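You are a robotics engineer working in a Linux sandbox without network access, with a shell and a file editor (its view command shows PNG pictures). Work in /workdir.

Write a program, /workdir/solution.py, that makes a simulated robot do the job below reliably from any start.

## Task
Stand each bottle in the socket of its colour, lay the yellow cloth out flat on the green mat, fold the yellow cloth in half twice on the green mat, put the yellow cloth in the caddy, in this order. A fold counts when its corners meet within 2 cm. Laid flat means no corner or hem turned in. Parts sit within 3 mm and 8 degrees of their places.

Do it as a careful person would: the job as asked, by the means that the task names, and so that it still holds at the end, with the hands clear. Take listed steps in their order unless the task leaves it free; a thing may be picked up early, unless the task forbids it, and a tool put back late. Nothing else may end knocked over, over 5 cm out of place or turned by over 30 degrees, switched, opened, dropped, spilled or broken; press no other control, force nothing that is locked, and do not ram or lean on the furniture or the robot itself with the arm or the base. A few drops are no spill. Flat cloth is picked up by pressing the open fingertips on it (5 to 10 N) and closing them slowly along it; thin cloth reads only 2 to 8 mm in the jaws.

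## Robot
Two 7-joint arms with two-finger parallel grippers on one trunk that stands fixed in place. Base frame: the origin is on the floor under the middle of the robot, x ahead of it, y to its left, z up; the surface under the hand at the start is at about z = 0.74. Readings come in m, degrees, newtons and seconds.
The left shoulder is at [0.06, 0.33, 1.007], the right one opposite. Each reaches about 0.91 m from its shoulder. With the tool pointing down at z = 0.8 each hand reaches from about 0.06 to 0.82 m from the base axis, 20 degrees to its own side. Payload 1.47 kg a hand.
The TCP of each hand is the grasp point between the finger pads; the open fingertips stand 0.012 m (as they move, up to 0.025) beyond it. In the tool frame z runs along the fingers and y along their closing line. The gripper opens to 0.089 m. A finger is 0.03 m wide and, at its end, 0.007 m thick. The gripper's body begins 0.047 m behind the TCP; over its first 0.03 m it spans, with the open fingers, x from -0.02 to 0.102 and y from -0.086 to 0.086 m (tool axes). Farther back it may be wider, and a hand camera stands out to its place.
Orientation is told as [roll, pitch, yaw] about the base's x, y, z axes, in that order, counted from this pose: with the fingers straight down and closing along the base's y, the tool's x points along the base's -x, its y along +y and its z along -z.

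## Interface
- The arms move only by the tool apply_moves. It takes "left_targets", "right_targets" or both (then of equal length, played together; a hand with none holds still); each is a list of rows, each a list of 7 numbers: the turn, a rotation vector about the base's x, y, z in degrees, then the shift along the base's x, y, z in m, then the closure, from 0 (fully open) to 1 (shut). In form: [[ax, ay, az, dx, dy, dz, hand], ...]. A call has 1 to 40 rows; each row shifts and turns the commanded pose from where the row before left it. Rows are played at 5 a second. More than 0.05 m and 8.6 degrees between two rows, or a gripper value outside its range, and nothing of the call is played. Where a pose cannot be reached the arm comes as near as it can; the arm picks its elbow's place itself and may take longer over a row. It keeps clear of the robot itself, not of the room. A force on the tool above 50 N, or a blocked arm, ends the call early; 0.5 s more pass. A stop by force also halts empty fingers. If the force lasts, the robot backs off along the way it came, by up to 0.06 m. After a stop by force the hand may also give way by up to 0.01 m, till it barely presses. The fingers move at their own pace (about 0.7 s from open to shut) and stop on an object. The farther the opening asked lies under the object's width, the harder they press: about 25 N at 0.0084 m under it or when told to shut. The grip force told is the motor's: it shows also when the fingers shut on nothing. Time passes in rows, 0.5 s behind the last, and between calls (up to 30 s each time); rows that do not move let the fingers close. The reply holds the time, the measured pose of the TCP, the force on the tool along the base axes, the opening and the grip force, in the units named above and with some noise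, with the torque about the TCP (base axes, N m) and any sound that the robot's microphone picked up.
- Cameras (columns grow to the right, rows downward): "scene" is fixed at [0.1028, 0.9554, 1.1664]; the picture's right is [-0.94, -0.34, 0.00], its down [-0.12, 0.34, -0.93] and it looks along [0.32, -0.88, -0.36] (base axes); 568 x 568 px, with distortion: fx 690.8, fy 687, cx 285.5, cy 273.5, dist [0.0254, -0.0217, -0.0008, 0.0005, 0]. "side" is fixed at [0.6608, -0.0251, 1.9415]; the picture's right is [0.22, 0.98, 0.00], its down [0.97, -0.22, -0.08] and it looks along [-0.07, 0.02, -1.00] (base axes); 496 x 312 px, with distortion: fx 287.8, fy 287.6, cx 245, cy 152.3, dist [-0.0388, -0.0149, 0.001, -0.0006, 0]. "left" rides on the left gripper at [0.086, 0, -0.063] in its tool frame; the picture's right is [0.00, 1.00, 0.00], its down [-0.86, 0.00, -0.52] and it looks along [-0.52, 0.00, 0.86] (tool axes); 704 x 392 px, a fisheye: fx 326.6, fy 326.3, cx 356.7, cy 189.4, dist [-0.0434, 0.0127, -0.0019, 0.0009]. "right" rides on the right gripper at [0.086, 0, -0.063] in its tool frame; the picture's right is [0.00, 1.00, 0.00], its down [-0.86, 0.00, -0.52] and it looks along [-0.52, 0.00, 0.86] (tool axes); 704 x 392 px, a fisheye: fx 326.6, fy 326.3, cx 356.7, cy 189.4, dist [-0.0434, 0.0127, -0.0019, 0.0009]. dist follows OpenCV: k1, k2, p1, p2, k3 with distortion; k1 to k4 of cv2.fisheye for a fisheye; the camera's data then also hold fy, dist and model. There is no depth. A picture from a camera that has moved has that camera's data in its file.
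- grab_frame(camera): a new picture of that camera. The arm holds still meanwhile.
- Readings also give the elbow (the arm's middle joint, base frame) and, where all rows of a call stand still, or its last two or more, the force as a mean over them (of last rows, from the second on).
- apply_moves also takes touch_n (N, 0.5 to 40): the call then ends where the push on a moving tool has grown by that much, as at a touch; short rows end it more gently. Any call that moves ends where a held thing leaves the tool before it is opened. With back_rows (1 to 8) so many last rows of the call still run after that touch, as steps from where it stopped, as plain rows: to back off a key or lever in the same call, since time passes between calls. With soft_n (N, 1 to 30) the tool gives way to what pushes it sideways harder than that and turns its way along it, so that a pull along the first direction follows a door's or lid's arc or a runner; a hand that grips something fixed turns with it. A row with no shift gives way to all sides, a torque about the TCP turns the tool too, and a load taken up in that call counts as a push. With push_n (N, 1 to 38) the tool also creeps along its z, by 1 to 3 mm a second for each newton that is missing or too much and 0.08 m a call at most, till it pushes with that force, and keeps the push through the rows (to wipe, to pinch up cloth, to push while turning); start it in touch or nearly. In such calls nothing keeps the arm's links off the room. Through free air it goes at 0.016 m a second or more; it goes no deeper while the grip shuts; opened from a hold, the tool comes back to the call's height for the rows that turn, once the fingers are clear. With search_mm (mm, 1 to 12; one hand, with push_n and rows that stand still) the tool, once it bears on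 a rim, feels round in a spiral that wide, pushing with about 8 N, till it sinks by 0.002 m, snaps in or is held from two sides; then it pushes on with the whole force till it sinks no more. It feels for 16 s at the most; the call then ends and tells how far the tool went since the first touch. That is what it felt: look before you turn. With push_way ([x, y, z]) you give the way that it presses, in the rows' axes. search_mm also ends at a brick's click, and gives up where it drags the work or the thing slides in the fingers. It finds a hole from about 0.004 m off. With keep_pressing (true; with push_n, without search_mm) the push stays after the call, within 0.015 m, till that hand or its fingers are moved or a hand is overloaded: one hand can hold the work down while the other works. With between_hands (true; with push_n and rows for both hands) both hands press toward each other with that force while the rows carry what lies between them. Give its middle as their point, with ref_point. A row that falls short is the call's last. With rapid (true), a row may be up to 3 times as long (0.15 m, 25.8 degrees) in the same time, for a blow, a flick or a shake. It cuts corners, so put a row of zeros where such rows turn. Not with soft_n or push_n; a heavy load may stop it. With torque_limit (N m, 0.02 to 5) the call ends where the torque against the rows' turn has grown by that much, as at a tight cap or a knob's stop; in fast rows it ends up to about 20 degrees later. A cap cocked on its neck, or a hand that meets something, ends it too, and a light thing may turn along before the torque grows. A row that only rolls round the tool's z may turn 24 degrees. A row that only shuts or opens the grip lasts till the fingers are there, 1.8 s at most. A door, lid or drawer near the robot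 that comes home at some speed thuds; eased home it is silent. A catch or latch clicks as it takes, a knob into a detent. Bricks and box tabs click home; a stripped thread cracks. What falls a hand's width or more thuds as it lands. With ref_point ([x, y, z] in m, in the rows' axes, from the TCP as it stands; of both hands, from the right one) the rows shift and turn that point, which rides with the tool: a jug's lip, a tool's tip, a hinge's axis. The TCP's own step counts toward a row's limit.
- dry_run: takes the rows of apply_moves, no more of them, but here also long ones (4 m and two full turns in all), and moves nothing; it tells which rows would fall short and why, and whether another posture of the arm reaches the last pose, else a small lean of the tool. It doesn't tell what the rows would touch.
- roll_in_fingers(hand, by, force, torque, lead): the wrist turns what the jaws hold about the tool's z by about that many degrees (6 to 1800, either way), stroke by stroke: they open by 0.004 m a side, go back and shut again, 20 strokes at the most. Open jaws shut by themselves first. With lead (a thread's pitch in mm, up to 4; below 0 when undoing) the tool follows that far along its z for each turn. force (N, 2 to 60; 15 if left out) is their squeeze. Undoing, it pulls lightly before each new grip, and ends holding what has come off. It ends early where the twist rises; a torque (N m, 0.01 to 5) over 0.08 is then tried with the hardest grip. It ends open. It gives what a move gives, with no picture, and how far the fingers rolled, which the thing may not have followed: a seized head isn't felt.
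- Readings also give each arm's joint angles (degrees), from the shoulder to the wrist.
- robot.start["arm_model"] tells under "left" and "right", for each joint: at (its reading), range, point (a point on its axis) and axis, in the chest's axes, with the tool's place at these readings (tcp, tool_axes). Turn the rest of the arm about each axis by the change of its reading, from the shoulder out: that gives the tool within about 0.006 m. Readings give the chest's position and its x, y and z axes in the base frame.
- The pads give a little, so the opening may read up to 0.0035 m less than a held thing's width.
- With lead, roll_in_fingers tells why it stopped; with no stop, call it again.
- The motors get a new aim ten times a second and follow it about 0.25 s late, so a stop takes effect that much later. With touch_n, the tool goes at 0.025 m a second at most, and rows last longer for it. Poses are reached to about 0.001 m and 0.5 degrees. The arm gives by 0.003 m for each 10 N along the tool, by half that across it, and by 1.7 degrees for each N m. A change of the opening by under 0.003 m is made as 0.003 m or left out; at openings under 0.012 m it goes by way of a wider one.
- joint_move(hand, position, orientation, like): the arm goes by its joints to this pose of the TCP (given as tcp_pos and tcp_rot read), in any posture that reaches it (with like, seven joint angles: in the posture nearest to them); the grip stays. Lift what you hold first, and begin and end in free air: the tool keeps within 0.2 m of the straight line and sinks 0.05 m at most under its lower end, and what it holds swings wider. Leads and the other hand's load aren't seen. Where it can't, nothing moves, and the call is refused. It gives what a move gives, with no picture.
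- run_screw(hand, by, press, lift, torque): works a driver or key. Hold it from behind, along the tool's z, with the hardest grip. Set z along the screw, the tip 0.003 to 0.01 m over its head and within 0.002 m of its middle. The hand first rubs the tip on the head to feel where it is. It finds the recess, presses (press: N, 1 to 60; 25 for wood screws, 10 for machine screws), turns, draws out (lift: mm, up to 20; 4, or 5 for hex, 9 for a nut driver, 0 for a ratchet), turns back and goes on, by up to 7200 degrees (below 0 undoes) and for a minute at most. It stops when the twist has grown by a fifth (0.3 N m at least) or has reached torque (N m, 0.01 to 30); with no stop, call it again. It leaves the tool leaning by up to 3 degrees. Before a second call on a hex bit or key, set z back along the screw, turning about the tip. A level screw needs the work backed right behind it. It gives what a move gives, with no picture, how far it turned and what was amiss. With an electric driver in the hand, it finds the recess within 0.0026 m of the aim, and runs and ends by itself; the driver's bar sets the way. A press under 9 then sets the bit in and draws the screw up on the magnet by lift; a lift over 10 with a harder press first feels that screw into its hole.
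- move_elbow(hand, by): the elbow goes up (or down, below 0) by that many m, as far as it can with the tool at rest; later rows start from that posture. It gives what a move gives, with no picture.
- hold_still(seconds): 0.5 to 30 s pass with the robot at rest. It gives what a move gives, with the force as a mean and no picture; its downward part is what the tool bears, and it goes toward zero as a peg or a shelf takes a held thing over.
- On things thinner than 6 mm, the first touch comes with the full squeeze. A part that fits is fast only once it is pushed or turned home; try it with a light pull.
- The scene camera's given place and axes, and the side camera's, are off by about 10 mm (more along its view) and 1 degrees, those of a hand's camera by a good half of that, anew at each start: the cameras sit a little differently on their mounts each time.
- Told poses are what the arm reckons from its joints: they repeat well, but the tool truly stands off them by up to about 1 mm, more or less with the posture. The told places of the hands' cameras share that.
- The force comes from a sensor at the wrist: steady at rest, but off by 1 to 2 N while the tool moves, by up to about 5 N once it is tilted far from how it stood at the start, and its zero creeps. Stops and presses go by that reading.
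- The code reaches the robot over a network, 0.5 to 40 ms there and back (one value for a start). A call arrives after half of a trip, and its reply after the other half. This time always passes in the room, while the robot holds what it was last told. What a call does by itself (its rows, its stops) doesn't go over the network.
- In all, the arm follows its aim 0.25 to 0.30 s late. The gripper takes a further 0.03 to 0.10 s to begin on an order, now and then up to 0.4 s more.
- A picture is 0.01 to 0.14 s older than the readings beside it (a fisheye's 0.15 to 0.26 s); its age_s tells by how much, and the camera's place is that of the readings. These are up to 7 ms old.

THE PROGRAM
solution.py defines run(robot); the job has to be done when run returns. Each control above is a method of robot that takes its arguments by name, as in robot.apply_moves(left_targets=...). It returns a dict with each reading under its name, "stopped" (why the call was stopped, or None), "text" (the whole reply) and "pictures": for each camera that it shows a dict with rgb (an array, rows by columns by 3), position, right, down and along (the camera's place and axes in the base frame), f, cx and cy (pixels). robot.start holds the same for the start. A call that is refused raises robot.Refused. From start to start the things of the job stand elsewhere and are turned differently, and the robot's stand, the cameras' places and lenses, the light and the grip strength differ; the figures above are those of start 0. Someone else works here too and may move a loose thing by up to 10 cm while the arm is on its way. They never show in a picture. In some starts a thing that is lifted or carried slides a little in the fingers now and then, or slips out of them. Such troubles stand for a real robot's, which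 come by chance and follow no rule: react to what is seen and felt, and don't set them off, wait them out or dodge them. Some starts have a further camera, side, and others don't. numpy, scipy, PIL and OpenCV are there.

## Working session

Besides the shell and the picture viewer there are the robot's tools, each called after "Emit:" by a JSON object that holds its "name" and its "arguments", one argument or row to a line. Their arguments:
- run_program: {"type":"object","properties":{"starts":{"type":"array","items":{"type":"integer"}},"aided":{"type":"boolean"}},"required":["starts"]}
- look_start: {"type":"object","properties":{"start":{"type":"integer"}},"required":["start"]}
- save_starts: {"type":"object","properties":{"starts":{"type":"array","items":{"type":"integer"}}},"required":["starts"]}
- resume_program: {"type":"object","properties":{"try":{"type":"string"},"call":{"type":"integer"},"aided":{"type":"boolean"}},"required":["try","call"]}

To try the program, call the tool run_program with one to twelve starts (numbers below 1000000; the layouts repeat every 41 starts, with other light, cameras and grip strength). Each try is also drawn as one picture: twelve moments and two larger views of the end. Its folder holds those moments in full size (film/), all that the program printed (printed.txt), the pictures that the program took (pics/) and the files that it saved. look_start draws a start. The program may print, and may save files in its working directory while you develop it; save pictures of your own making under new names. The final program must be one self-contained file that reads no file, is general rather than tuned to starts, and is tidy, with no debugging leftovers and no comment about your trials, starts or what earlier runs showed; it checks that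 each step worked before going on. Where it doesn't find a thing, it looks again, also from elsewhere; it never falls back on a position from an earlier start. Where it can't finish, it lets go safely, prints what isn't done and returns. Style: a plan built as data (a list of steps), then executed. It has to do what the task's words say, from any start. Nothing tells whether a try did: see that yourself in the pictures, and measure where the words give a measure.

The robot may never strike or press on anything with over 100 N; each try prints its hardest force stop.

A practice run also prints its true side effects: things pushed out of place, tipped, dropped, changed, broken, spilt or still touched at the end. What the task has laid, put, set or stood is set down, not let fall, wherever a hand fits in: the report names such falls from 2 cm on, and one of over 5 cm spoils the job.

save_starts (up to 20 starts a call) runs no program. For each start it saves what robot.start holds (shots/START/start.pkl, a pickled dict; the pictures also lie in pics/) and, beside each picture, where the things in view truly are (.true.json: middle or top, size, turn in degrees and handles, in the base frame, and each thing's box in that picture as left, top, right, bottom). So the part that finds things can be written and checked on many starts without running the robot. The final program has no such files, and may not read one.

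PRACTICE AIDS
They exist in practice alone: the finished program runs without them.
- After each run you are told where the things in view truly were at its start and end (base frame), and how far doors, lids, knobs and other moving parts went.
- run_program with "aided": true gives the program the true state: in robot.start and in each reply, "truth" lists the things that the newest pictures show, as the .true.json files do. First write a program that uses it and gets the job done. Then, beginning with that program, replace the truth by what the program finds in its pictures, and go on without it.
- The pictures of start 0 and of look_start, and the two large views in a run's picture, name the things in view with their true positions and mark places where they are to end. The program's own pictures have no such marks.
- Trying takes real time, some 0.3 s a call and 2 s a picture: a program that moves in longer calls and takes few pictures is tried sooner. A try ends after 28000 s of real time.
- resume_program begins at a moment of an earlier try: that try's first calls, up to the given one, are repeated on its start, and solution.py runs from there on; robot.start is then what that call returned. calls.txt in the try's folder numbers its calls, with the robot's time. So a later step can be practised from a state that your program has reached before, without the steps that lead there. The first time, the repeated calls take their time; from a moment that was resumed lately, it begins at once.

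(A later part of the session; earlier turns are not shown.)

```bash
cd /workdir/runs/158_start158; grep '^#' log.txt | head -24 | cut -c1-200; awk '/== stow/{c++} c==1' log.txt | cut -c1-210 | head -40
```

```text
# look 2 present_strip A0.46 box 158 170 247 309 f10 s51 ax-17 r7 |0.47 z -8 5 4 -16 d 2 10 xy 1 7 t610
# look 4 present_strip A0.46 box 158 165 247 302 f7 s39 ax-15 r2 |0.47 z -13 5 4 -20 d 2 10 xy 1 8 t627
# shut 3.2
# look 6 bend_corner A0.45 box 159 177 229 309 f23 s66 ax-17 r-1 |0.46 z -14 5 3 -20 d 2 19 xy 0 18 t661
# shut 3.6
# look 8 fold_second A0.26 box 153 160 160 161 f8 s0 c1774 |0.26 z 22 6 4 27 D34 10,0 4,3 4,3 -19,-6 t722
# look 10 slide_to_edge A0.26 box 150 157 160 161 f12 s5 |0.26 z -6 -14 -15 23 D48 -5,14 -2,4 -1,4 8,-22 t756
# look 12 slide_to_edge A0.26 box 148 157 163 166 f15 s0 |0.26 z -1 -9 -10 26 D48 -5,14 -3,4 -2,4 10,-22 t780
# TROUBLE stow an arm fell short of its way t802
#  1.0, 0.1, -1.9] g80.0 b[0.56 0.98] p[0.32 1.08]  left hand out of reach, approached as far as the arm can: row 3 (row 3: joint 2, 4 at its end (1 is at the shoulder); short by 0.027 m and 3.0 degre
# look 16 stow A0.26 box 150 157 162 163 f15 s1 c1743 |0.26 z -1 -9 -10 26 D48 -5,14 -3,4 -2,4 10,-22 t811
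# TROUBLE stow an arm fell short of its way t832
#  -1.0, 0.0, -1.6] g79.2 b[0.56 0.98] p[0.3  1.08]  left hand out of reach, approached as far as the arm can: row 2 (row 2: joint 2, 4 at its end (1 is at the shoulder); short by 0.03 m and 3.0 degre
# look 20 stow A0.26 box 150 157 163 164 f15 s1 c1834 |0.26 z -1 -9 -10 26 D48 -5,14 -3,4 -2,4 10,-22 t841
# TROUBLE stow an arm fell short of its way t861
#  .0, -0.1, -1.7] g79.6 b[0.56 0.98] p[0.3  1.09]  left hand out of reach, approached as far as the arm can: row 2 (row 2: joint 2, 4 at its end (1 is at the shoulder); short by 0.028 m and 3.0 degre
# look 24 stow A0.26 box 150 157 163 164 f15 s1 c1807 |0.26 z -1 -9 -10 26 D48 -5,14 -3,4 -2,4 10,-22 t870
# TROUBLE stow an arm fell short of its way t889
#  1.0, 0.1, -1.8] g79.6 b[0.55 0.98] p[0.33 1.08]  left hand out of reach, approached as far as the arm can: row 3 (row 3: joint 2, 4 at its end (1 is at the shoulder); short by 0.026 m and 3.0 degre
# look 28 stow A0.26 box 149 157 162 166 f15 s0 c1823 |0.26 z -1 -9 -10 26 D48 -5,14 -3,4 -2,4 10,-22 t898
# TROUBLE stow an arm fell short of its way t917
#  .0, -0.3, -1.6] g80.0 b[0.55 0.98] p[0.32 1.09]  left hand out of reach, approached as far as the arm can: row 3 (row 3: joint 2, 4 at its end (1 is at the shoulder); short by 0.027 m and 3.0 degre
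# look 32 stow A0.26 box 149 157 163 164 f15 s2 c1735 |0.26 z -1 -9 -10 26 D48 -5,14 -3,4 -2,4 10,-22 t926
# TROUBLE stow an arm fell short of its way t947
== stow call? 780.7
   . n14 t785.2 r4 r[0.2713, -0.3207, 1.0008] y-180 l[0.0, 0.0] F[-0.1, -0.3, 0.2] g88.8 b[-0.38  1.22] p[-0.39  1.22] 
   . n3 t786.6 r2 l[0.3542, 0.4555, 1.0361] y174 l[21.0, -2.0] F[-0.4, 0.5, -1.4] g29.3 b[0.54 1.12] p[0.54 1.12] 
   . n3 t788.0 r2 l[0.3778, 0.3416, 1.012] y168 l[21.0, -4.0] F[-1.0, -0.3, -1.3] g44.4 b[0.55 1.16] p[0.55 1.16] 
   . n3 t789.3 r2 l[0.401, 0.2273, 0.9874] y162 l[20.0, -6.0] F[-0.9, -0.4, -1.4] g59.5 b[0.54 1.22] p[0.54 1.23] 
   . n3 t790.6 r2 l[0.4246, 0.1136, 0.9633] y156 l[19.0, -9.0] F[-0.8, 0.1, -1.2] g74.0 b[0.47 1.28] p[0.47 1.28] 
   . n5 t792.2 r1 l[0.4477, 0.0001, 0.9404] y150 l[19.0, -11.0] F[-1.3, 0.0, -1.5] g88.8 b[0.36 1.31] p[0.36 1.31] 
   . n12 t795.2 r4 l[0.4509, -0.0008, 0.9393] y220 l[17.0, 14.0] F[-0.6, 0.1, -0.9] g88.8 b[0.25 1.31] p[0.25 1.31] 
   caddy (array([ 0.4258, -0.0417, -0.0174]), 369) 2
   . tuck left [-9.0, 17.0, 65.0, 109.0, -39.0, 71.0, 111.0] [44.0, 8.0, 7.0, 110.0, -26.0, 64.0, 102.0] [[0.12, 0.26, 1.29], [0.05, 0.2, 1.29]] t798.1 r4 
   . n6 t800.4 r2 l[0.3696, 0.208, 0.9097] y226 l[28.0, -4.0] F[-1.0, 0.0, -1.7] g82.8 b[0.36 1.25] p[0.36 1.25] 
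   . n3 t802.2 r2 l[0.3401, 0.2886, 0.8986] y228 l[33.0, -12.0] F[-1.0, 0.1, -1.9] g80.0 b[0.56 0.98] p[0.32 1.08]  left hand out of reach, approached as far as the arm can: row 3 (row 3: joint 2, 4 at its end 
# TROUBLE stow an arm fell short of its way t802
#  1.0, 0.1, -1.9] g80.0 b[0.56 0.98] p[0.32 1.08]  left hand out of reach, approached as far as the arm can: row 3 (row 3: joint 2, 4 at its end (1 is at the shoulder); short by 0.027 m and 3.0 degrees)
   . tuck left [46.0, -115.0, -61.0, 181.0, -76.0, 84.0, 93.0] [47.0, -115.0, -61.0, 181.0, -76.0, 84.0, 93.0] [[-0.1, 0.56, 0.91], [-0.15, 0.56, 0.98]] t803.1 r1 
   . n1 t803.8 r2 l[0.34, 0.2888, 0.9197] y228 l[28.0, -11.0] F[-0.7, 0.3, -1.8] g80.0 b[0.58 1.04] p[0.59 1.02] 
   . tuck left [57.0, -105.0, -50.0, 173.0, -66.0, 83.0, 98.0] [47.0, -94.0, -46.0, 174.0, -58.0, 70.0, 92.0] [[-0.11, 0.57, 1.02], [-0.17, 0.53, 1.09]] t804.9 r1 
   . n1 t805.7 r1 l[0.3397, 0.2889, 0.9396] y228 l[23.0, -10.0] F[-0.8, -0.1, -1.4] g80.0 b[0.54 1.12] p[0.54 1.12] 
   . tuck left [53.0, -87.0, -42.0, 168.0, -51.0, 73.0, 94.0] [50.0, -85.0, -40.0, 168.0, -49.0, 70.0, 91.0] [[-0.1, 0.57, 1.07], [-0.15, 0.52, 1.14]] t806.8 r1 
   . n16 t811.4 r6 l[0.3295, 0.5703, 1.0595] y180 l[22.0, 0.0] F[-0.8, -0.1, -0.9] g13.9 b[0.54 1.1 ] p[0.54 1.1 ] r[0.3286, 0.2293, 1.0591] y-180 l[22.0, -0.0] F[0.1, -0.1, -0.4] g13.9 b[-0.17  1.27] p[-0.17  
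# look 16 stow A0.26 box 150 157 162 163 f15 s1 c1743 |0.26 z -1 -9 -10 26 D48 -5,14 -3,4 -2,4 10,-22 t811
```

```bash
cd /workdir/dev; wc -l src/*.py; cat src/60_fold.py
```

```text
  513 src/10_core.py
  223 src/20_caddy.py
  176 src/25_cloth.py
  119 src/30_job.py
  153 src/40_bottles.py
   74 src/45_room.py
  274 src/50_spread.py
  199 src/60_fold.py
   69 src/65_stow.py
   89 src/70_plan.py
 1889 total


# ---------------------------------------------------------------- folding the cloth

# The ways of the fingertips that pull two hanging halves over the front edge onto the mat: x from it, height, lean.
FIRST_LAY = ((-0.05, 0.16, 0), (-0.05, 0.06, 0), (0.01, 0.04, 20), (0.07, 0.025, 35), (0.195, 0.016, 40))
TABLE_EDGE = 0.02                           # how far before the mat it runs
JUT = 0.027                                 # how far the cloth is to stand out over it, for a finger to get under
SCOOP_LEAN = 56.0
# The lower fingertip's way up under it: from just before the table's edge, height, opening.
SCOOP = ((-0.04, 0.05, 0.074), (-0.04, -0.04, 0.074), (0.0, -0.04, 0.074), (0.0, -0.012, 0.062), (-0.002, 0.008, 0.04))
STRIP_AXIS, STRIP_Y = -15.0, 0.513          # how the once folded cloth lies, and where its open corner juts out
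INSET, FLAP = 0.05, 0.03                    # from its open side and from its end to the fingertips that take it
# The fingertips' way that bends a corner up against the table: from where they took it, height, lean.
BEND = ((0.002, 0.01, 30), (0.004, 0.005, 0), (0.005, 0.004, -22))
# Their way that lays the strip's end over: the angle at which the lifted half stands, lean.
SECOND_LAY = ((165, 52), (140, 40), (115, 22), (90, 0), (60, -22), (35, -36), (15, -44), (0, -44))
TWO_LAYERS = 0.0019                         # the least that the jaws read on them


def midline(cloth):
    """The middles of the right and the left side of the cloth's box."""
    box = cloth.box()
    middles = (box + np.roll(box, 1, axis=0)) / 2
    right = np.argmin(middles[:, 1])
    return middles[right], middles[right - 2]


def leave_fold(job, hands, gap, back):
    """Opens with the lower finger staying where it is, and draws the fingers out from the fold."""
    arms, ways = job.arms, {}
    job.folded = True
    for hand in hands:
        pose = arms.pose(hand)
        rising = pose.axes[:, 1] * np.sign(pose.axes[2, 1])
        ways[hand] = pose.shifted(rising * gap / 2, gap=gap)
    arms.play({h: [[0, 0, 0, *(p.tip - arms.pose(h).tip) / 2, gap]] * 2 for h, p in ways.items()})
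    arms.go({h: [reachable(h, p.shifted(vec(*-back * unit(p.lean), rise))) for rise in (0.005, 0.08)]
             for h, p in ways.items()}, step=0.03)


def fold_first(job):
    """Lifts the cloth by both ends of its midline and pulls the two halves onto the mat together."""
    arms, near, points = job.arms, job.mat[0][0], obstacles(job)
    job.strip_length, job.bent, job.evened, job.slid = None, False, False, False
    right, left = midline(job.cloth)
    way = unit(left - right)
    pinch(job, {"left": pinch_pose("left", left - 0.025 * way, bearing(way), 0.05, points),
                "right": pinch_pose("right", right + 0.025 * way, bearing(way) - 180, 0.05, points)})
    span = norm(arms.pose("left").tip[:2] - arms.pose("right").tip[:2]) - 0.002
    yaws = {h: 90.0 * SIDE[h] for h in HANDS}
    carry(job, [between_hands(yaws, *(left + right) / 2, span, 0.16)], step=0.025)
    job.aim = vec(near + 0.12, lane(job))
    carry(job, [between_hands(yaws, near + x, lane(job), span, height, lean=lean) for x, height, lean in FIRST_LAY], step=0.025)
    leave_fold(job, HANDS, 0.024, 0.035)


def table_edge(job):
    return job.mat[0][0] - TABLE_EDGE


def slide(job, middle, spots, swing, force):
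    """Presses the open left hand on the folded cloth and slides it through these spots, turning it on the first leg."""
    yaws = 180 + 0.515 * swing * vec(-1, *[1] * len(spots))
    way = [reachable("left", Pose(at(xy, -0.012), yaw, gap=OPEN)) for xy, yaw in zip((middle, *spots), yaws)]
    job.aim = spots[-1]
    job.rest("right")
    press(job, {"left": way[0]}, force, [{"left": pose} for pose in way[1:]])
    path = [pose for a, b in zip(way, way[1:]) for pose in between(a, b, rows_needed(a, b, 0.008, 4.5))]
    job.arms.follow({"left": [way[0], *path]}, push_n=force, push_way=[0, 0, -1])


def lower_tip(point, way, gap):
    """The left hand's pose that leans toward that way, with the tip of its lower finger at this point."""
    rising = vec(*np.cos(np.radians(SCOOP_LEAN)) * way, np.sin(np.radians(SCOOP_LEAN)))
    pose = Pose(point + gap / 2 * rising, bearing(way) + 270, SCOOP_LEAN * way, gap)
    return pose.shifted(0.013 * (gap / OPEN) ** 2 * pose.axes[:, 2])


def scoop(job, xy, way, least, onward):
    """Brings the left hand's lower finger up under the cloth that juts over the table's edge, shuts at xy, and carries it onward."""
    arms = job.arms
    spot = xy + way * (table_edge(job) - 0.004 - 0.015 * abs(way[1]) - xy[0]) / way[0]
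    poses = [lower_tip(at(spot + ahead * way, height), way, gap) for ahead, height, gap in SCOOP]
    job.rest("right")
    job.rise("left")
    arms.travel({"left": poses[0].shifted(0.05 * UP)})
    arms.tuck("left", [*poses, *(reachable("left", pose) for pose in onward)])
    arms.go({"left": poses[0]})
    arms.go({"left": poses[1:3]}, step=0.006, touch_n=6)
    arms.go({"left": poses[3:] + [lower_tip(at(xy, 0.008), way, gap) for gap in (0.04, 0.016)]}, step=0.006)
    arms.set_gap(["left"], 0.0)
    if arms.gap("left") < least:
        arms.set_gap(["left"], 0.03)
        arms.go({"left": [lower_tip(at(spot - 0.04 * way, height), way, 0.03) for height in (0.008, 0.06)]}, step=0.01)
        raise Trouble("the fingers did not get all layers")
    carry(job, [{"left": pose} for pose in onward], step=0.012, turn=5, rest=1)


class Strip:
    """The once folded cloth. Its near end, which may droop, is found by its length from the far one."""

    def __init__(self, box, length):
        sides = box - np.roll(box, 1, axis=0)
        self.axis = (bearing(max(sides, key=norm)) + 60) % 180 - 60
        self.way = heading(self.axis)
        self.side = across(self.way)
        far_left, near_left = np.roll(box, -np.argmax(box @ (self.side + self.way)), axis=0)[:2]
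        self.length = length or norm(far_left - near_left)
        self.corner = far_left - self.length * self.way
        self.middle = self.corner + self.length / 2 * self.way - CLOTH / 4 * self.side


def strip_place(job):
    return vec(table_edge(job) - JUT, STRIP_Y)


def present_strip(job):
    """Turns the strip lengthwise, with its open side to the left, and slides its near end over the table's edge."""
    strip = Strip(job.cloth.box(), job.strip_length)
    job.strip_length, swing = strip.length, STRIP_AXIS - strip.axis
    goal = strip_place(job) + turned(strip.middle - strip.corner, swing)
    slide(job, strip.middle, [goal + 0.07 * heading(STRIP_AXIS), goal] if abs(swing) > 30 else [goal], swing, 4)


def strip_juts_out(job):
    strip = Strip(job.cloth.box(), job.strip_length)
    return folded_once(job) and abs(strip.axis - STRIP_AXIS) < 5 and (abs(strip.corner - strip_place(job)) < (0.0055, 0.015)).all()


def bend_corner(job):
    """Bends the jutting corner up. It comes to lie on top and the other way round, and would else curl away from the others."""
    strip = Strip(job.cloth.box(), job.strip_length)
    way = heading(strip.axis - 20)
    xy = strip.corner + 0.033 * way - 0.004 * across(way)
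    scoop(job, xy, way, 0.0005, [Pose(at(xy + ahead * way, height), bearing(way) + 270, lean * way) for ahead, height, lean in BEND])
    leave_fold(job, ["left"], 0.024, 0.015)
    job.bent = True


def corner_is_bent(job):
    return job.bent and strip_juts_out(job)


def fold_second(job):
    """Takes the strip's near end by its faces and lays it on the far one."""
    strip = Strip(job.cloth.box(), job.strip_length)
    hinge, radius, lay = strip.corner + strip.length / 2 * strip.way - INSET * strip.side, strip.length / 2 - FLAP, []
    for angle, lean in SECOND_LAY:
        along, height = radius * heading(angle) * (0.48 + 0.5 / abs(heading(angle)).sum() if angle else 1)
        lay.append(Pose(at(hinge + along * strip.way, 0.012 + height), strip.axis + 270, lean * strip.way))
    scoop(job, hinge - radius * strip.way, strip.way, TWO_LAYERS, lay)
    job.aim, job.loose = strip.middle + CLOTH / 4 * strip.way, strip.axis + 45
    leave_fold(job, ["left"], 0.024, 0.035)


def slide_onto_mat(job):
    slide(job, job.cloth.middle, [job.cloth.middle + onto_mat(job)], 0, 3)


def even_out(job):
    """On both sides of the loose corner, one finger pins the edge that stands out, and the other slides the upper layers up to it."""
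    arms, box, job.evened = job.arms, job.cloth.box(), True
    k = np.argmax(box @ (1, 1))
    ways = sorted((unit(box[k] - box[k - 1]), unit(box[k] - box[k - 3])), key=lambda way: -way[0])
    iron(job, box[k], 0.02)
    for out, aside in (ways, ways[::-1]):
        spot = box[k] - 0.025 * aside
        edge = max((job.cloth.outline - spot)[abs((job.cloth.outline - spot) @ aside) < 0.01] @ out)
        shut = Pose(at(spot + (edge - 0.008) * out, 0.003), bearing(out) % 180 + 90, -3 * out)
        path = [shut.shifted(np.append(-gap / 2 * out, 0), gap=gap) for gap in np.linspace(0.031, 0.013, 5)]
        press(job, {"left": path[0]}, 5)
        arms.follow({"left": path}, rest=1, push_n=5, push_way=[0, 0, -1])
        arms.go({"left": arms.pose("left").shifted(0.04 * UP)}, step=0.01)


def folded_once(job):
    if job.strip_length:
        return job.cloth.whole and 0.42 < job.cloth.area / CLOTH ** 2 < 0.58 and abs(job.cloth.sides()[0] - CLOTH / 2) < 0.015
    return on_mat(job) and job.cloth.fits(CLOTH / 2, CLOTH, 0.012, vec(0.012, 0.012, 0.018, 0.018), 0.014)


def quartered(job):
    """Whether the cloth is folded twice, or near enough to be evened out. The more often it was folded anew, the less is asked."""
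    ease = 0.001 * job.fresh_starts
    if job.evened:
        return job.cloth.fits(CLOTH / 2, CLOTH / 2, 0.013 + ease, 0.018 + ease, 0.014 + ease) and job.cloth.creases() < 0.0005 + 0.1 * ease
    return job.cloth.fits(CLOTH / 2, CLOTH / 2, 0.02, 0.03, 0.025)


def quartered_on_mat(job):
    return quartered(job) and on_mat(job)


def folded_twice(job):
    """Once it has been slid to the table's edge, where it droops, it only has to look much the same and be beside the caddy."""
    if job.slid:
        return job.cloth.fits(CLOTH / 2, CLOTH / 2, 0.04, 0.03, 0.03) and job.cloth.middle[1] > caddy_corners(job.caddy)[:, 1].max()
    return quartered_on_mat(job) and (job.evened or job.cloth.fits(CLOTH / 2, CLOTH / 2, 0.006, 0.010, 0.008))
```

```bash
cd /workdir/dev; cat src/65_stow.py src/70_plan.py src/30_job.py; cat e6.py rs.py lim.py rep.py
```

```text
# ---------------------------------------------------------------- into the caddy

DIAGONAL = 0.224                            # of the folded cloth
JUT_Y = 0.53                                # where its loose corner is to stand out over the table's edge
FOUR_LAYERS = 0.0035                        # the least that the jaws read on them
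# The fingertips' way that lifts it: from that corner, height, lean.
LIFT = ((0.045, 0.05, 40), (0.1, 0.125, 20), (0.17, 0.2, 0), (0.2, 0.36, 0))
# Their way that lays the hanging cloth down along the tray's diagonal: from its middle, height, share of the lean.
TRAY_LAY = ((0.098, 0.34, 0.0), (0.098, 0.202, 0.0), (0.06, 0.17, 0.2), (0.0, 0.115, 0.5), (-0.055, 0.06, 0.8), (-0.094, 0.012, 1.0))


def loose_corner(job):
    """Where the folded cloth's four corners would lie if they did not droop, and the way from there to its middle."""
    box = job.cloth.box()
    k = np.argmin(box @ heading(job.loose))
    outward = unit(unit(box[k - 1] - box[k]) + unit(box[k - 3] - box[k]))
    return box[k] + DIAGONAL * outward, -outward


def slide_to_edge(job):
    """Slides the folded cloth until its loose corner juts over the table's edge."""
    corner, way = loose_corner(job)
    swing, goal = wrap(-45 - bearing(way)), vec(table_edge(job) - JUT, JUT_Y) + DIAGONAL / 2 * heading(-45)
    slide(job, corner + DIAGONAL / 2 * way, [vec(job.mat[0][0] + 0.12, lane(job)), goal] if abs(swing) > 45 else [goal], swing, 3)
    job.loose, job.slid = 135.0, True


def juts_out(job):
    corner, way = loose_corner(job)
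    miss = abs(corner - (table_edge(job) - JUT, JUT_Y))
    return (miss < (0.006, 0.03)).all() and abs(bearing(way) + 45) < 8 and folded_twice(job)


def tray_way(job):
    """The left hand's poses that lay the cloth along the tray's diagonal, ending as leaning as there is room for."""
    points, options = obstacles(job), []
    for diagonal in job.caddy[2] + np.arange(45, 360, 90):
        way, yaw = heading(diagonal), (diagonal + 90 - 80) % 180 + 80
        for lean in (32, 24, 16, 8, 0):
            poses = [Pose(at(job.caddy[:2] + along * way, FLOOR + height), yaw, share * lean * way, 0.02) for along, height, share in TRAY_LAY]
            room = min(slack("left", poses[-1]), *(clearance(reachable("left", pose), points) for pose in poses[-2:]))
            options.append((min(room, 0.003) + 1e-5 * lean, poses))
    return max(options, key=lambda option: option[0])[1]


def stow(job):
    """Lifts the cloth by its four corners, so that they stay together, and lays it in the tray."""
    arms, way = job.arms, heading(-35)
    job.look_at_caddy("left")
    laying, (corner, inward) = tray_way(job), loose_corner(job)
    lifting = [Pose(at(corner + ahead * inward, height), bearing(way) + 270, lean * inward) for ahead, height, lean in LIFT]
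    scoop(job, corner + 0.03 * way - 0.004 * across(way), way, FOUR_LAYERS, lifting)
    job.aim = job.caddy[:2]
    arms.travel({"left": reachable("left", replace(laying[0], gap=0.0))})
    arms.tuck("left", [reachable("left", pose) for pose in laying], stray=0.03)
    carry(job, [{"left": laying[0]}], rest=3)
    carry(job, [{"left": pose} for pose in laying[1:]], step=0.015)
    pose = arms.pose("left")
    ahead = pose.axes[:, 1] * np.sign(pose.axes[:2, 1] @ (job.caddy[:2] - pose.tip[:2]))
    arms.play({"left": [[0, 0, 0, *(0.005 * ahead), 0.02]] * 2})
    pose = arms.pose("left")
    arms.go({"left": [pose.shifted(-0.04 * pose.axes[:, 2]), above("left", pose.shifted(-0.04 * pose.axes[:, 2]))]}, step=0.012)


def stowed(job):
    inside = abs(turned(job.cloth.outline - job.caddy[:2], -job.caddy[2])) < TRAY + 0.008
    return inside.all() and job.cloth.fits(CLOTH / 2, CLOTH / 2, 0.018, 0.022, 0.02)


# ---------------------------------------------------------------- the plan

@dataclass(frozen=True)
class Step:
    name: str
    do: Callable                            # one try at it
    done: Callable                          # whether it has worked, by what was last seen
    tries: int


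PLAN = (
    Step("stand each bottle in its socket", stand_bottle, bottles_stand, 24),
    Step("make room for the cloth", make_room, has_room, 5),
    Step("lay the cloth out flat", flatten, lies_flat, 45),
    Step("pull the cloth square", pull_square, lies_square, 20),
    Step("fold the cloth in half", fold_first, folded_once, 6),
    Step("slide the strip's end over the table's edge", present_strip, strip_juts_out, 20),
    Step("bend its corner up", bend_corner, corner_is_bent, 8),
    Step("fold the cloth in half again", fold_second, quartered, 8),
    Step("have the folded cloth on the mat", slide_onto_mat, quartered_on_mat, 8),
    Step("even out its corners", even_out, folded_twice, 5),
    Step("slide its corners over the table's edge", slide_to_edge, juts_out, 15),
    Step("put the cloth in the caddy", stow, stowed, 8),
    Step("put the caddy back in its place", put_caddy_back, caddy_is_back, 5),
)


def let_go_safely(job, failures):
    """Sets down what the hands hold and takes them up."""
    arms = job.arms
    last = next((h for h in HANDS if arms.holds(h)), "left")
    for hand in (OTHER[last], last):
        pose = arms.pose(hand)
        with suppress(*failures):
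            if hand == last and arms.holds(hand):
                if arms.gap(hand) > 0.018:
                    arms.go({hand: replace(pose, tip=at(pose.tip, RIM))}, step=0.005, touch_n=4)
                elif pose.tip[2] > TABLE + 0.04:
                    job.rest(OTHER[hand])
                    drape(job, hand)
        with suppress(*failures):
            if arms.asked_gap[hand] == 0:
                arms.set_gap([hand], min(arms.gap(hand) + 0.02, OPEN), rest=1)
            job.rise(hand)


def look_over(job, failures):
    """Looks for what is not known, and at the cloth once the bottles stand. Tells whether all was found."""
    for _ in range(4):
        try:
            if len(job.bottles) < len(BOTTLES):
                survey(job)
            if bottles_stand(job):
                job.look_at_cloth()
            return True
        except failures as trouble:
            print(f"Looking again: {trouble}")
            let_go_safely(job, failures)
    return False


def next_step(job, index):
    """Goes on past the steps that have worked, or back to one whose result is gone."""
    if not bottles_stand(job):
        return 0
    while index < len(PLAN) and PLAN[index].done(job):
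        index += 1
    while 0 < index < len(PLAN) and not PLAN[index - 1].done(job):
        index -= 1
    return index


def run(robot):
    job, failures = Job(robot), (Trouble, robot.Refused)
    index, tries = 0, Counter()
    while look_over(job, failures):
        index = next_step(job, index)
        if index == len(PLAN) or tries[index] == PLAN[index].tries:
            break
        tries[index] += 1
        try:
            PLAN[index].do(job)
        except failures as trouble:
            print(f"Trouble at '{PLAN[index].name}': {trouble}")
            let_go_safely(job, failures)
    for step in PLAN[index:]:
        print(f"Not done: {step.name}")


# ---------------------------------------------------------------- the job

OWN_SIDE = {"left": (0.0, 0.6), "right": (-0.3, 0.15)}     # the y's at which a hand clears the resting one
OUTLOOKS = ((0.0, 0.0), (-0.06, -0.06), (0.05, 0.05))       # where to look from next, when a look has not done


def above(hand, pose, height=HOVER):
    return reachable(hand, replace(pose, tip=at(pose.tip, height)))


class Job:
    """What is known of the table, and the hands that work on it."""

    def __init__(self, robot):
        self.arms = Arms(robot)
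        self.mat = None
        self.caddy = None
        self.home = None                    # where the caddy stood before it was slid aside
        self.bottles = {}
        self.cloth = None
        self.jersey = np.zeros((0, 2))      # spots of the red jersey that lies on the mat too
        self.aim = None                     # where the cloth is to be looked for
        self.surveys = 0
        self.spreads = []                   # the cloth's area before each spreading
        self.laid_by = []                   # where the hands let go of it after the last one
        self.touch_ups = 0                  # how often it has been smoothed since
        self.pulls = 0                      # how often it has been pulled square since
        self.folded = False                 # whether it has been laid down folded
        self.fresh_starts = 0               # how often it has been unfolded again
        self.strip_length = None            # of the once folded cloth, from when it is slid to the table's edge
        self.bent = False                   # whether its corner has been bent up
        self.loose = 0.0                    # the bearing of the twice folded cloth's loose corners from its middle
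        self.evened = False                 # whether they have been evened out
        self.slid = False                   # whether they have been slid to the table's edge

    def rest_pose(self, hand):
        tip = vec(0.36, 0.46, 0.98) if hand == "left" else vec(0.27, -0.32, 1.0)
        return Pose(tip, 180.0 * SIDE[hand], vec(0, 0), OPEN)

    def rise(self, *hands, height=0.2):
        poses = {h: self.arms.pose(h) for h in hands}
        low = {h: above(h, p, height) for h, p in poses.items() if p.tip[2] < TABLE + height - 0.005}
        if low:
            self.arms.travel(low)
        for hand in hands:
            if self.arms.angles(hand)[5] < 0 and not self.arms.holds(hand):
                self.arms.unwind(hand, above(hand, self.rest_pose(hand), 0.28))

    def rest(self, hand):
        if norm(self.arms.pose(hand).tip - self.rest_pose(hand).tip) > 0.02:
            self.rise(hand)
            self.arms.travel({hand: self.rest_pose(hand)})

    def look_from(self, hand, xy, height=0.2, yaw=180.0):
        self.rest(OTHER[hand])
        self.rise(hand)
        pose = self.arms.viewpoint(hand, xy, height, yaw * SIDE[hand])
        pose.tip[1] = np.clip(pose.tip[1], *OWN_SIDE[hand])
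        self.arms.travel({hand: reachable(hand, pose)}, rest=2)
        return self.arms.look(hand)

    def look_with_both(self, xy, apart, gap):
        self.rise(*HANDS)
        self.arms.travel({h: self.arms.viewpoint(h, xy + vec(0, SIDE[h] * apart / 2), 0.32, 180.0 * SIDE[h], gap=gap)
                          for h in HANDS}, rest=2)
        return [self.arms.look(h) for h in HANDS]

    def look_at_caddy(self, hand):
        """Looks where the caddy is by now and which bottles stand in their sockets."""
        self.bottles = {}
        views = [self.look_from(hand, in_caddy(self.caddy, (0.04, -0.04)), yaw=yaw) for yaw in (150, 220)]
        caddy, edges = fit_caddy(views, self.caddy)
        if edges < 120:
            raise Trouble("the caddy is not where it was")
        places = {bottle: fit_bottle(views, bottle, in_caddy(caddy, bottle.socket)) for bottle in BOTTLES}
        self.caddy, self.bottles = caddy, {bottle: xy for bottle, (xy, share) in places.items() if share > 0.35}

    def look_at_cloth(self):
        """Looks at the cloth from both hands, again and from elsewhere until all of it shows."""
        xy, self.cloth = self.mat[0] + (0.2, MAT[1] - 0.2) if self.aim is None else self.aim, None
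        for aside in (*OUTLOOKS, (0.0, -0.25), (0.0, 0.0)):
            cloth = Cloth(self.look_with_both(np.clip(xy + aside, (0.34, -0.05), (0.6, 0.4)), 0.34, 0.014), self.mat)
            if len(cloth.jersey) > max(40, 0.7 * len(self.jersey)):
                self.jersey = cloth.jersey
            if cloth.found:
                self.cloth = cloth
                self.aim = xy = cloth.middle
                if cloth.whole:
                    break
        if not self.cloth:
            raise Trouble("the cloth is not to be seen")


def survey(job):
    """Finds the mat, the caddy and the bottles, and sets the hands' cameras right by the caddy's rings."""
    aside = vec(*OUTLOOKS[job.surveys % len(OUTLOOKS)])
    job.surveys += 1
    job.bottles, job.arms.gains = {}, {}
    views = job.look_with_both(vec(0.52, 0.05) + aside, 0.4, OPEN)
    guesses = [caddy for caddy in (job.caddy, spot_caddy(views)) if caddy is not None]
    job.caddy = None
    if not guesses:
        raise Trouble("the caddy is not to be seen")
    caddy, _ = max((fit_caddy(views, guess) for guess in guesses), key=lambda fit: fit[1])
    middle = in_caddy(caddy, (0.04, -0.04)) + aside / 2
    for hand in HANDS[::-1]:
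        for yaw, outward in ((250, 0.06), (165, 0.0), (85, 0.0)):
            views.append(job.look_from(hand, middle + vec(0, outward * SIDE[hand]), yaw=yaw))
    caddy, edges = fit_caddy(views, caddy, list(job.arms.mount.values()))
    job.mat = find_mat(views[:2])
    if edges < 600 or job.mat is None:
        job.arms.mount = {hand: np.zeros(6) for hand in HANDS}
        raise Trouble("the caddy or the mat is not to be seen")
    job.caddy = caddy
    job.bottles = find_bottles(views[2:], caddy[:2], 0.3)
    if len(job.bottles) < len(BOTTLES):
        raise Trouble("a bottle is not to be seen")
def run(robot):
    replan(); job=revived(robot,'145'); job.folded=True; index=4
    for _ in range(14):
        index=next_step(job,index)
        if index<4 or index==len(PLAN): break
        try: PLAN[index].do(job)
        except Trouble as e: print('# ',open('log.txt').read().split('\n')[-3][-200:]); let_go_safely(job,(Trouble,robot.Refused))
        job.look_at_cloth()
    print('# end',index)
def bottles_stand(job): return True
def revived(robot, prefix='143'):
    """a Job as the run had it at this moment"""
    import glob
    run='%s_start%d'%(prefix,START); job=Job(robot); job.arms.truth=None; t=robot.start['time_s']
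    ds=[d for d in (_pickle.load(open(f,'rb')) for f in sorted(glob.glob('/workdir/runs/%s/v*.pkl'%run))) if d['t']<=t+0.5]
    for d in ds: job.arms.mount[d['hand']][:]=d['mount']; job.arms.gains[d['hand']]=d['gains']
    V=lambda ds:[View(d['picture'],job.arms.mount[d['hand']],d['gains']) for d in ds]
    views=V(ds[:8]); job.caddy=fit_caddy(views,spot_caddy(views[:2]))[0]; job.mat=find_mat(views[:2])
    if not has_room(job): job.home=job.caddy; job.caddy=job.caddy-vec(0,room_wanted(job),0)
    job.bottles={b:in_caddy(job.caddy,b.socket) for b in BOTTLES}
    pairs=[ds[k-1:k+1] for k in range(20,len(ds)) if ds[k-1]['hand']=='left' and ds[k]['hand']=='right' and ds[k]['t']-ds[k-1]['t']<1]
    job.jersey=max((Cloth(V(p),job.mat).jersey for p in pairs[:4]),key=len)
    job.cloth=Cloth(V(pairs[-1]),job.mat); job.aim=job.cloth.middle
    return job
def corners_now(job,cam='scene'):
    r=job.arms.robot.grab_frame(camera=cam); c=true_thing(r.get('truth'),'yellow cloth')
    return None if not c else np.array(c['own_corners'])
def snap(job,tag,hand='left'):
    k=corners_now(job); p=job.arms.pose(hand)
    if k is not None: print('# ',tag,'g%.1f'%(job.arms.gap(hand)*1000),*[','.join('%d'%round(1000*x) for x in c-p.tip) for c in k],'D%d'%(1000*norm(k[:,None]-k).max()))
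_sg=Arms.set_gap
def _sgap(self,hands,gap,rest=0):
    _sg(self,hands,gap,rest)
    if gap==0: print('# shut %.1f'%(1000*self.gap(hands[0])))
Arms.set_gap=_sgap
def run(robot):
    try: go(robot)
    except Trouble as e: print('# TROUBLE',e, open('log.txt').read().split('\n')[-2][-150:])
_sg=Arms.set_gap
def _sgap(self,hands,gap,rest=0):
    _sg(self,hands,gap,rest)
    if gap==0 and LAST[0]=='stow': print('# shut %.1f'%(1000*self.gap(hands[0])))
Arms.set_gap=_sgap
LIMIT=1400
_Quiet.SHOWN=('# real','Not done: put the caddy')
# ---- reports for development
import os as _os
START=int(_os.getcwd().split('start')[-1]); VAR=START//41
NAMES={'blue':'bike wash bottle','green':'wet lube bottle','orange':'chain cleaner bottle','white':'dry lube bottle','purple':'frame polish bottle','red':'tyre sealant bottle'}
_lac=Job.look_at_cloth; LAST=['start']
def _rep(job):
    n0=getattr(job.arms,'count',0)
    _lac(job); c=job.cloth; t=true_thing(job.arms.truth,'yellow cloth')
    o='# look %d%s %s A%.2f'%(job.arms.count,'+'*((job.arms.count-n0)//2-1),LAST[0],c.area/CLOTH**2)
    if c.area>0.9*CLOTH**2 or LAST[0][:4] in('fold','stow','put_','pres','bend','even','slid'): o+=' box %s f%d s%d'%(' '.join('%d'%round(x*1000) for x in c.sides()),round(c.flaw()*1000),round(skew(c)[1]*1000))
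    if 0.2<c.area/CLOTH**2<0.36 and LAST[0][:4] in('fold','stow','put_','even'): o+=' c%d'%(1e6*c.creases())
    if LAST[0] in('present_strip','bend_corner'): S=Strip(c.box(),job.strip_length); o+=' ax%d r%d'%(S.axis,1000*(S.corner-strip_place(job))[0])
    if t:
        k=np.array(t['own_corners']); P=[(i,j) for i in range(4) for j in range(i)]
        d=np.sort([norm(k[i]-k[j]) for i,j in P]); e=np.sort([norm((k[i]-k[j])[:2]) for i,j in P]); I=lambda v:' '.join('%d'%round(x*1000) for x in v)
        o+=' |%.2f z %s'%(t['lies_open'],I(k[:,2]-0.74))
        if LAST[0] in('fold_first','present_strip','bend_corner') or (LAST[0]=='fold_second' and c.area>0.45*CLOTH**2): o+=' d %s xy %s'%(I(d[:2]),I(e[:2]))
        elif LAST[0] in('fold_second','stow','put_caddy_back','even_out','slide_to_edge','slide_onto_mat'): o+=' D%s '%I(d[-1:])+' '.join('%d,%d'%tuple(np.round(1000*q)) for q in turned(k[:,:2]-k[:,:2].mean(0),18))
        elif t['lies_open']>0.9: o+=' d %s'%I(d[[0,1,4,5]])
    print(o+' t%d'%job.arms.reply['time_s'])
Job.look_at_cloth=_rep
def _named(f):
    def g(job,*a):
        LAST[0]=f.__name__; print('==',f.__name__,'call?',job.arms.reply['time_s'])
        try: return f(job,*a)
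        except Trouble as e: print('# TROUBLE',f.__name__,str(e)[:70],'t%d'%job.arms.reply['time_s']); raise
    g.__name__=f.__name__; return g
_spread=spread
def spread(job,g):
    LAST[0]='spread'; t=true_thing(job.arms.truth,'yellow cloth')
    if t:
        k=np.array(t['own_corners'])[:,:2]; LAST[0]+='(%s)'%','.join('%d'%np.argmin(norm(k-c.place))+('' if norm(k-c.place).min()<0.012 else '?') for c in g.corners)
    _spread(job,g)
unfold=_named(unfold); draw=_named(draw); iron=_named(iron); shake_out=_named(shake_out)
_survey=survey
def survey(job):
    try: _survey(job)
    except Trouble as e: print('# TROUBLE survey',e,[b.name for b in job.bottles]); raise
_fit_caddy=fit_caddy
def fit_caddy(v,*a):
    r=_fit_caddy(v,*a); print('   caddy',r,len(v)); return r
_follow=Arms.follow
def _fol(self,paths,rest=0,**o):
    _follow(self,paths,rest,**o)
    if 'push_n' in o and all(p[-1].gap==0 for p in paths.values()): print('# pinched',*['%.1f'%(1000*self.gap(h)) for h in paths],'from %.0f'%(1000*[*paths.values()][0][0].gap))
Arms.follow=_fol
def replan(): 
    global PLAN
    PLAN=tuple(replace(s,do=_named(globals()[s.do.__name__]),done=globals()[s.done.__name__]) for s in PLAN)
_run=run
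def run(robot):
    replan(); _run(robot); print('# real %.0f'%(_time.time()-_T0))
_lo=look_over
def look_over(job,f): return _lo(job,f) and job.arms.reply['time_s']<LIMIT
LIMIT=800
```

```bash
cd /workdir; ls runs/157*/ | head -30; grep -h '^#' runs/157*/log.txt | cut -c1-200; echo; grep -h '^#' runs/158*/log.txt | cut -c1-200; echo; grep -h '^#' runs/156*/log.txt | cut -c1-200
```

```text
calls.txt
film
film.png
log.txt
pics
printed.txt
s01.png
s02.png
s03.png
s04.png
s05.png
s06.png
s07.png
s08.png
solution.py
v001.pkl
v002.pkl
v003.pkl
v004.pkl
v005.pkl
v006.pkl
# look 2 present_strip A0.49 box 157 176 259 335 f19 s64 ax-23 r7 |0.50 z 3 5 4 1 d 1 3 xy 1 2 t608
# look 4 present_strip A0.49 box 160 175 254 332 f18 s62 ax-20 r2 |0.50 z 2 5 4 0 d 1 3 xy 1 2 t627
# L 0.3180317672923071
#  1 presented g13.7 0,58,2 313,54,5 313,55,4 -1,58,0 [-0.6, -0.1, -1.2] [ 33. -62. -48. 130. -41.  77.  -2.]
# shut 2.9
#  2 held g2.9 2,53,17 313,54,5 313,55,3 2,40,5 [-0.9, 0.1, -2.5] [-109.    2.   32.  171.   77.   56.  -81.]
#  3 way g2.9 42,41,83 313,54,5 313,55,4 45,23,82 [-0.7, -0.4, -1.6] [-90. -39.  46. 166.  66.  68. -24.]
#  4 way g2.9 141,50,165 313,54,5 313,55,3 132,31,159 [-0.7, 0.0, -0.4] [-88. -55.  65. 144.  50.  75.  15.]
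#  5 way g2.9 262,56,94 313,54,5 313,55,3 241,40,104 [-0.5, -0.6, 1.3] [-124.  -63.  104.   99.   36.   94.   36.]
#  6 way g2.9 314,54,24 314,53,5 313,55,4 289,44,41 [-0.4, -0.4, 1.6] [-135.  -73.  113.   81.   38.   98.   43.]
#  7 left g23.6 316,56,12 315,54,4 313,55,3 311,45,25 [-0.5, -0.6, 1.5] [-139.  -68.  109.   70.   35.  110.   44.]
# look 6 fold_second A0.27 box 158 160 160 161 f4 s2 c7 |0.27 z 12 4 3 25 D25 2,4 1,1 0,3 -3,-8 t693
#  8 end g14.9 316,56,12 315,54,4 313,55,3 311,45,25 [-0.8, 0.1, -1.4] [-130.   58.  126.  124.  -46.   75.    8.]

# look 2 present_strip A0.46 box 158 170 247 309 f10 s51 ax-17 r7 |0.47 z -8 5 4 -16 d 2 10 xy 1 7 t610
# look 4 present_strip A0.46 box 158 165 247 302 f7 s39 ax-15 r2 |0.47 z -13 5 4 -20 d 2 10 xy 1 8 t627
# shut 3.2
# look 6 bend_corner A0.45 box 159 177 229 309 f23 s66 ax-17 r-1 |0.46 z -14 5 3 -20 d 2 19 xy 0 18 t661
# shut 3.6
# look 8 fold_second A0.26 box 153 160 160 161 f8 s0 c1774 |0.26 z 22 6 4 27 D34 10,0 4,3 4,3 -19,-6 t722
# look 10 slide_to_edge A0.26 box 150 157 160 161 f12 s5 |0.26 z -6 -14 -15 23 D48 -5,14 -2,4 -1,4 8,-22 t756
# look 12 slide_to_edge A0.26 box 148 157 163 166 f15 s0 |0.26 z -1 -9 -10 26 D48 -5,14 -3,4 -2,4 10,-22 t780
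# TROUBLE stow an arm fell short of its way t802
#  1.0, 0.1, -1.9] g80.0 b[0.56 0.98] p[0.32 1.08]  left hand out of reach, approached as far as the arm can: row 3 (row 3: joint 2, 4 at its end (1 is at the shoulder); short by 0.027 m and 3.0 degre
# look 16 stow A0.26 box 150 157 162 163 f15 s1 c1743 |0.26 z -1 -9 -10 26 D48 -5,14 -3,4 -2,4 10,-22 t811
# TROUBLE stow an arm fell short of its way t832
#  -1.0, 0.0, -1.6] g79.2 b[0.56 0.98] p[0.3  1.08]  left hand out of reach, approached as far as the arm can: row 2 (row 2: joint 2, 4 at its end (1 is at the shoulder); short by 0.03 m and 3.0 degre
# look 20 stow A0.26 box 150 157 163 164 f15 s1 c1834 |0.26 z -1 -9 -10 26 D48 -5,14 -3,4 -2,4 10,-22 t841
# TROUBLE stow an arm fell short of its way t861
#  .0, -0.1, -1.7] g79.6 b[0.56 0.98] p[0.3  1.09]  left hand out of reach, approached as far as the arm can: row 2 (row 2: joint 2, 4 at its end (1 is at the shoulder); short by 0.028 m and 3.0 degre
# look 24 stow A0.26 box 150 157 163 164 f15 s1 c1807 |0.26 z -1 -9 -10 26 D48 -5,14 -3,4 -2,4 10,-22 t870
# TROUBLE stow an arm fell short of its way t889
#  1.0, 0.1, -1.8] g79.6 b[0.55 0.98] p[0.33 1.08]  left hand out of reach, approached as far as the arm can: row 3 (row 3: joint 2, 4 at its end (1 is at the shoulder); short by 0.026 m and 3.0 degre
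# look 28 stow A0.26 box 149 157 162 166 f15 s0 c1823 |0.26 z -1 -9 -10 26 D48 -5,14 -3,4 -2,4 10,-22 t898
# TROUBLE stow an arm fell short of its way t917
#  .0, -0.3, -1.6] g80.0 b[0.55 0.98] p[0.32 1.09]  left hand out of reach, approached as far as the arm can: row 3 (row 3: joint 2, 4 at its end (1 is at the shoulder); short by 0.027 m and 3.0 degre
# look 32 stow A0.26 box 149 157 163 164 f15 s2 c1735 |0.26 z -1 -9 -10 26 D48 -5,14 -3,4 -2,4 10,-22 t926
# TROUBLE stow an arm fell short of its way t947
#  .9, -0.4, -1.9] g79.2 b[0.56 0.98] p[0.32 1.08]  left hand out of reach, approached as far as the arm can: row 3 (row 3: joint 2, 4 at its end (1 is at the shoulder); short by 0.028 m and 3.0 degre
# look 36 stow A0.26 box 151 157 162 163 f15 s1 c1753 |0.26 z -1 -9 -10 26 D48 -5,14 -3,4 -2,4 10,-22 t956
# TROUBLE stow an arm fell short of its way t976
#  .0, -0.3, -1.6] g79.6 b[0.56 0.98] p[0.29 1.08]  left hand out of reach, approached as far as the arm can: row 2 (row 2: joint 2, 4 at its end (1 is at the shoulder); short by 0.029 m and 3.0 degre
# look 40 stow A0.26 box 150 157 162 164 f14 s1 c1772 |0.26 z -1 -9 -10 26 D48 -5,14 -3,4 -2,4 10,-22 t985
# TROUBLE stow an arm fell short of its way t1004
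#  -0.8, 0.1, -1.5] g81.6 b[0.56 0.98] p[0.29 1.08]  left hand out of reach, approached as far as the arm can: row 2 (row 2: joint 2, 4 at its end (1 is at the shoulder); short by 0.03 m and 3.0 degre
# look 44 stow A0.26 box 150 157 162 164 f14 s0 c1748 |0.26 z -1 -9 -10 26 D48 -5,14 -3,4 -2,4 10,-22 t1013
# end 11

# mat [ 0.293 -0.252] [0.246 0.49 ]
# look 2 fold_first A0.50 box 159 165 274 324 f15 s38 |0.50 z -3 5 4 -12 d 2 10 xy 1 5 t607
# at [0.2491 0.4979] -8.453727630006398
#  0 presented 255,495,-3 259,492,-12 [-0.4, 0.0, -1.3] [ 34. -60. -49. 129. -41.  76.  -2.]
# look 4 fold_first A0.50 box 159 164 274 324 f15 s35 |0.50 z -3 5 3 -12 d 3 11 xy 2 6 t628
# at [0.2481 0.4946] -7.619499581677218
#  0 presented 255,493,-3 259,489,-12 [-0.5, -0.2, -1.1] [ 36. -58. -51. 128. -40.  74.  -2.]
# look 6 fold_first A0.50 box 160 163 275 323 f14 s33 |0.50 z -3 5 3 -12 d 2 10 xy 1 5 t647
# at [0.2488 0.4924] -6.928342003980987
#  0 presented 254,491,-3 258,488,-12 [-0.7, 0.0, -1.0] [ 36. -58. -50. 128. -41.  75.  -2.]
#  1 scooped 254,489,15 254,488,13 [-1.2, 0.4, -2.7] [  18.  -22. -102.  166.   49.   42.  -66.]
#  2 l35 g20 257,486,21 257,484,18 [-0.8, 0.0, -2.0] [ -8. -20. -55. 173.  47.  26. -44.]
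#  3 l12 g16 259,484,22 259,481,17 [-0.8, 0.0, -0.8] [-26. -17. -15. 176.  22.  18.   0.]
#  4 l4 g14 266,481,17 270,484,19 [-0.6, -0.4, 0.7] [-41. -13.   8. 170.  -3.  25.  32.]
#  5 l14 g2 279,475,17 282,480,17 [-1.0, 0.2, 3.2] [-44.  -8.  18. 164. -17.  33.  51.]
#  6 l16 g2 278,474,16 282,480,17 [0.0, 0.2, 3.4] [-44.  -7.  19. 163. -18.  35.  53.]
#  7 l8 g30 261,486,1 267,487,12 [-0.3, -0.2, 2.6] [-43. -13.  12. 169. -10.  28.  39.]
#  7 curled 255,487,-1 256,489,7 [-1.0, 0.1, 0.2] [-40. -25.  10. 167.  -4.  42.  34.]
# look 8 fold_first A0.50 box 159 166 271 329 f14 s42 |0.50 z 7 5 4 -1 d 2 8 xy 2 2 t688
# look 10 turn_strip A0.53 box 158 159 317 317 f7 s0 ax-16 r4 |0.52 z 11 4 3 3 d 2 9 xy 1 3 t714
# pinched 3.6 from 56
# lifted share 0.00 z 75 63
# pinched 3.2 from 56
#  8 laid g3.2 2.9 279,11,35 308,6,6 306,5,5 277,19,19
# look 13 fold_second A0.27 box 157 158 161 161 f6 s0 c26 |0.27 z 9 4 3 20 D27 6,2 4,4 3,4 -12,-10 t759
```

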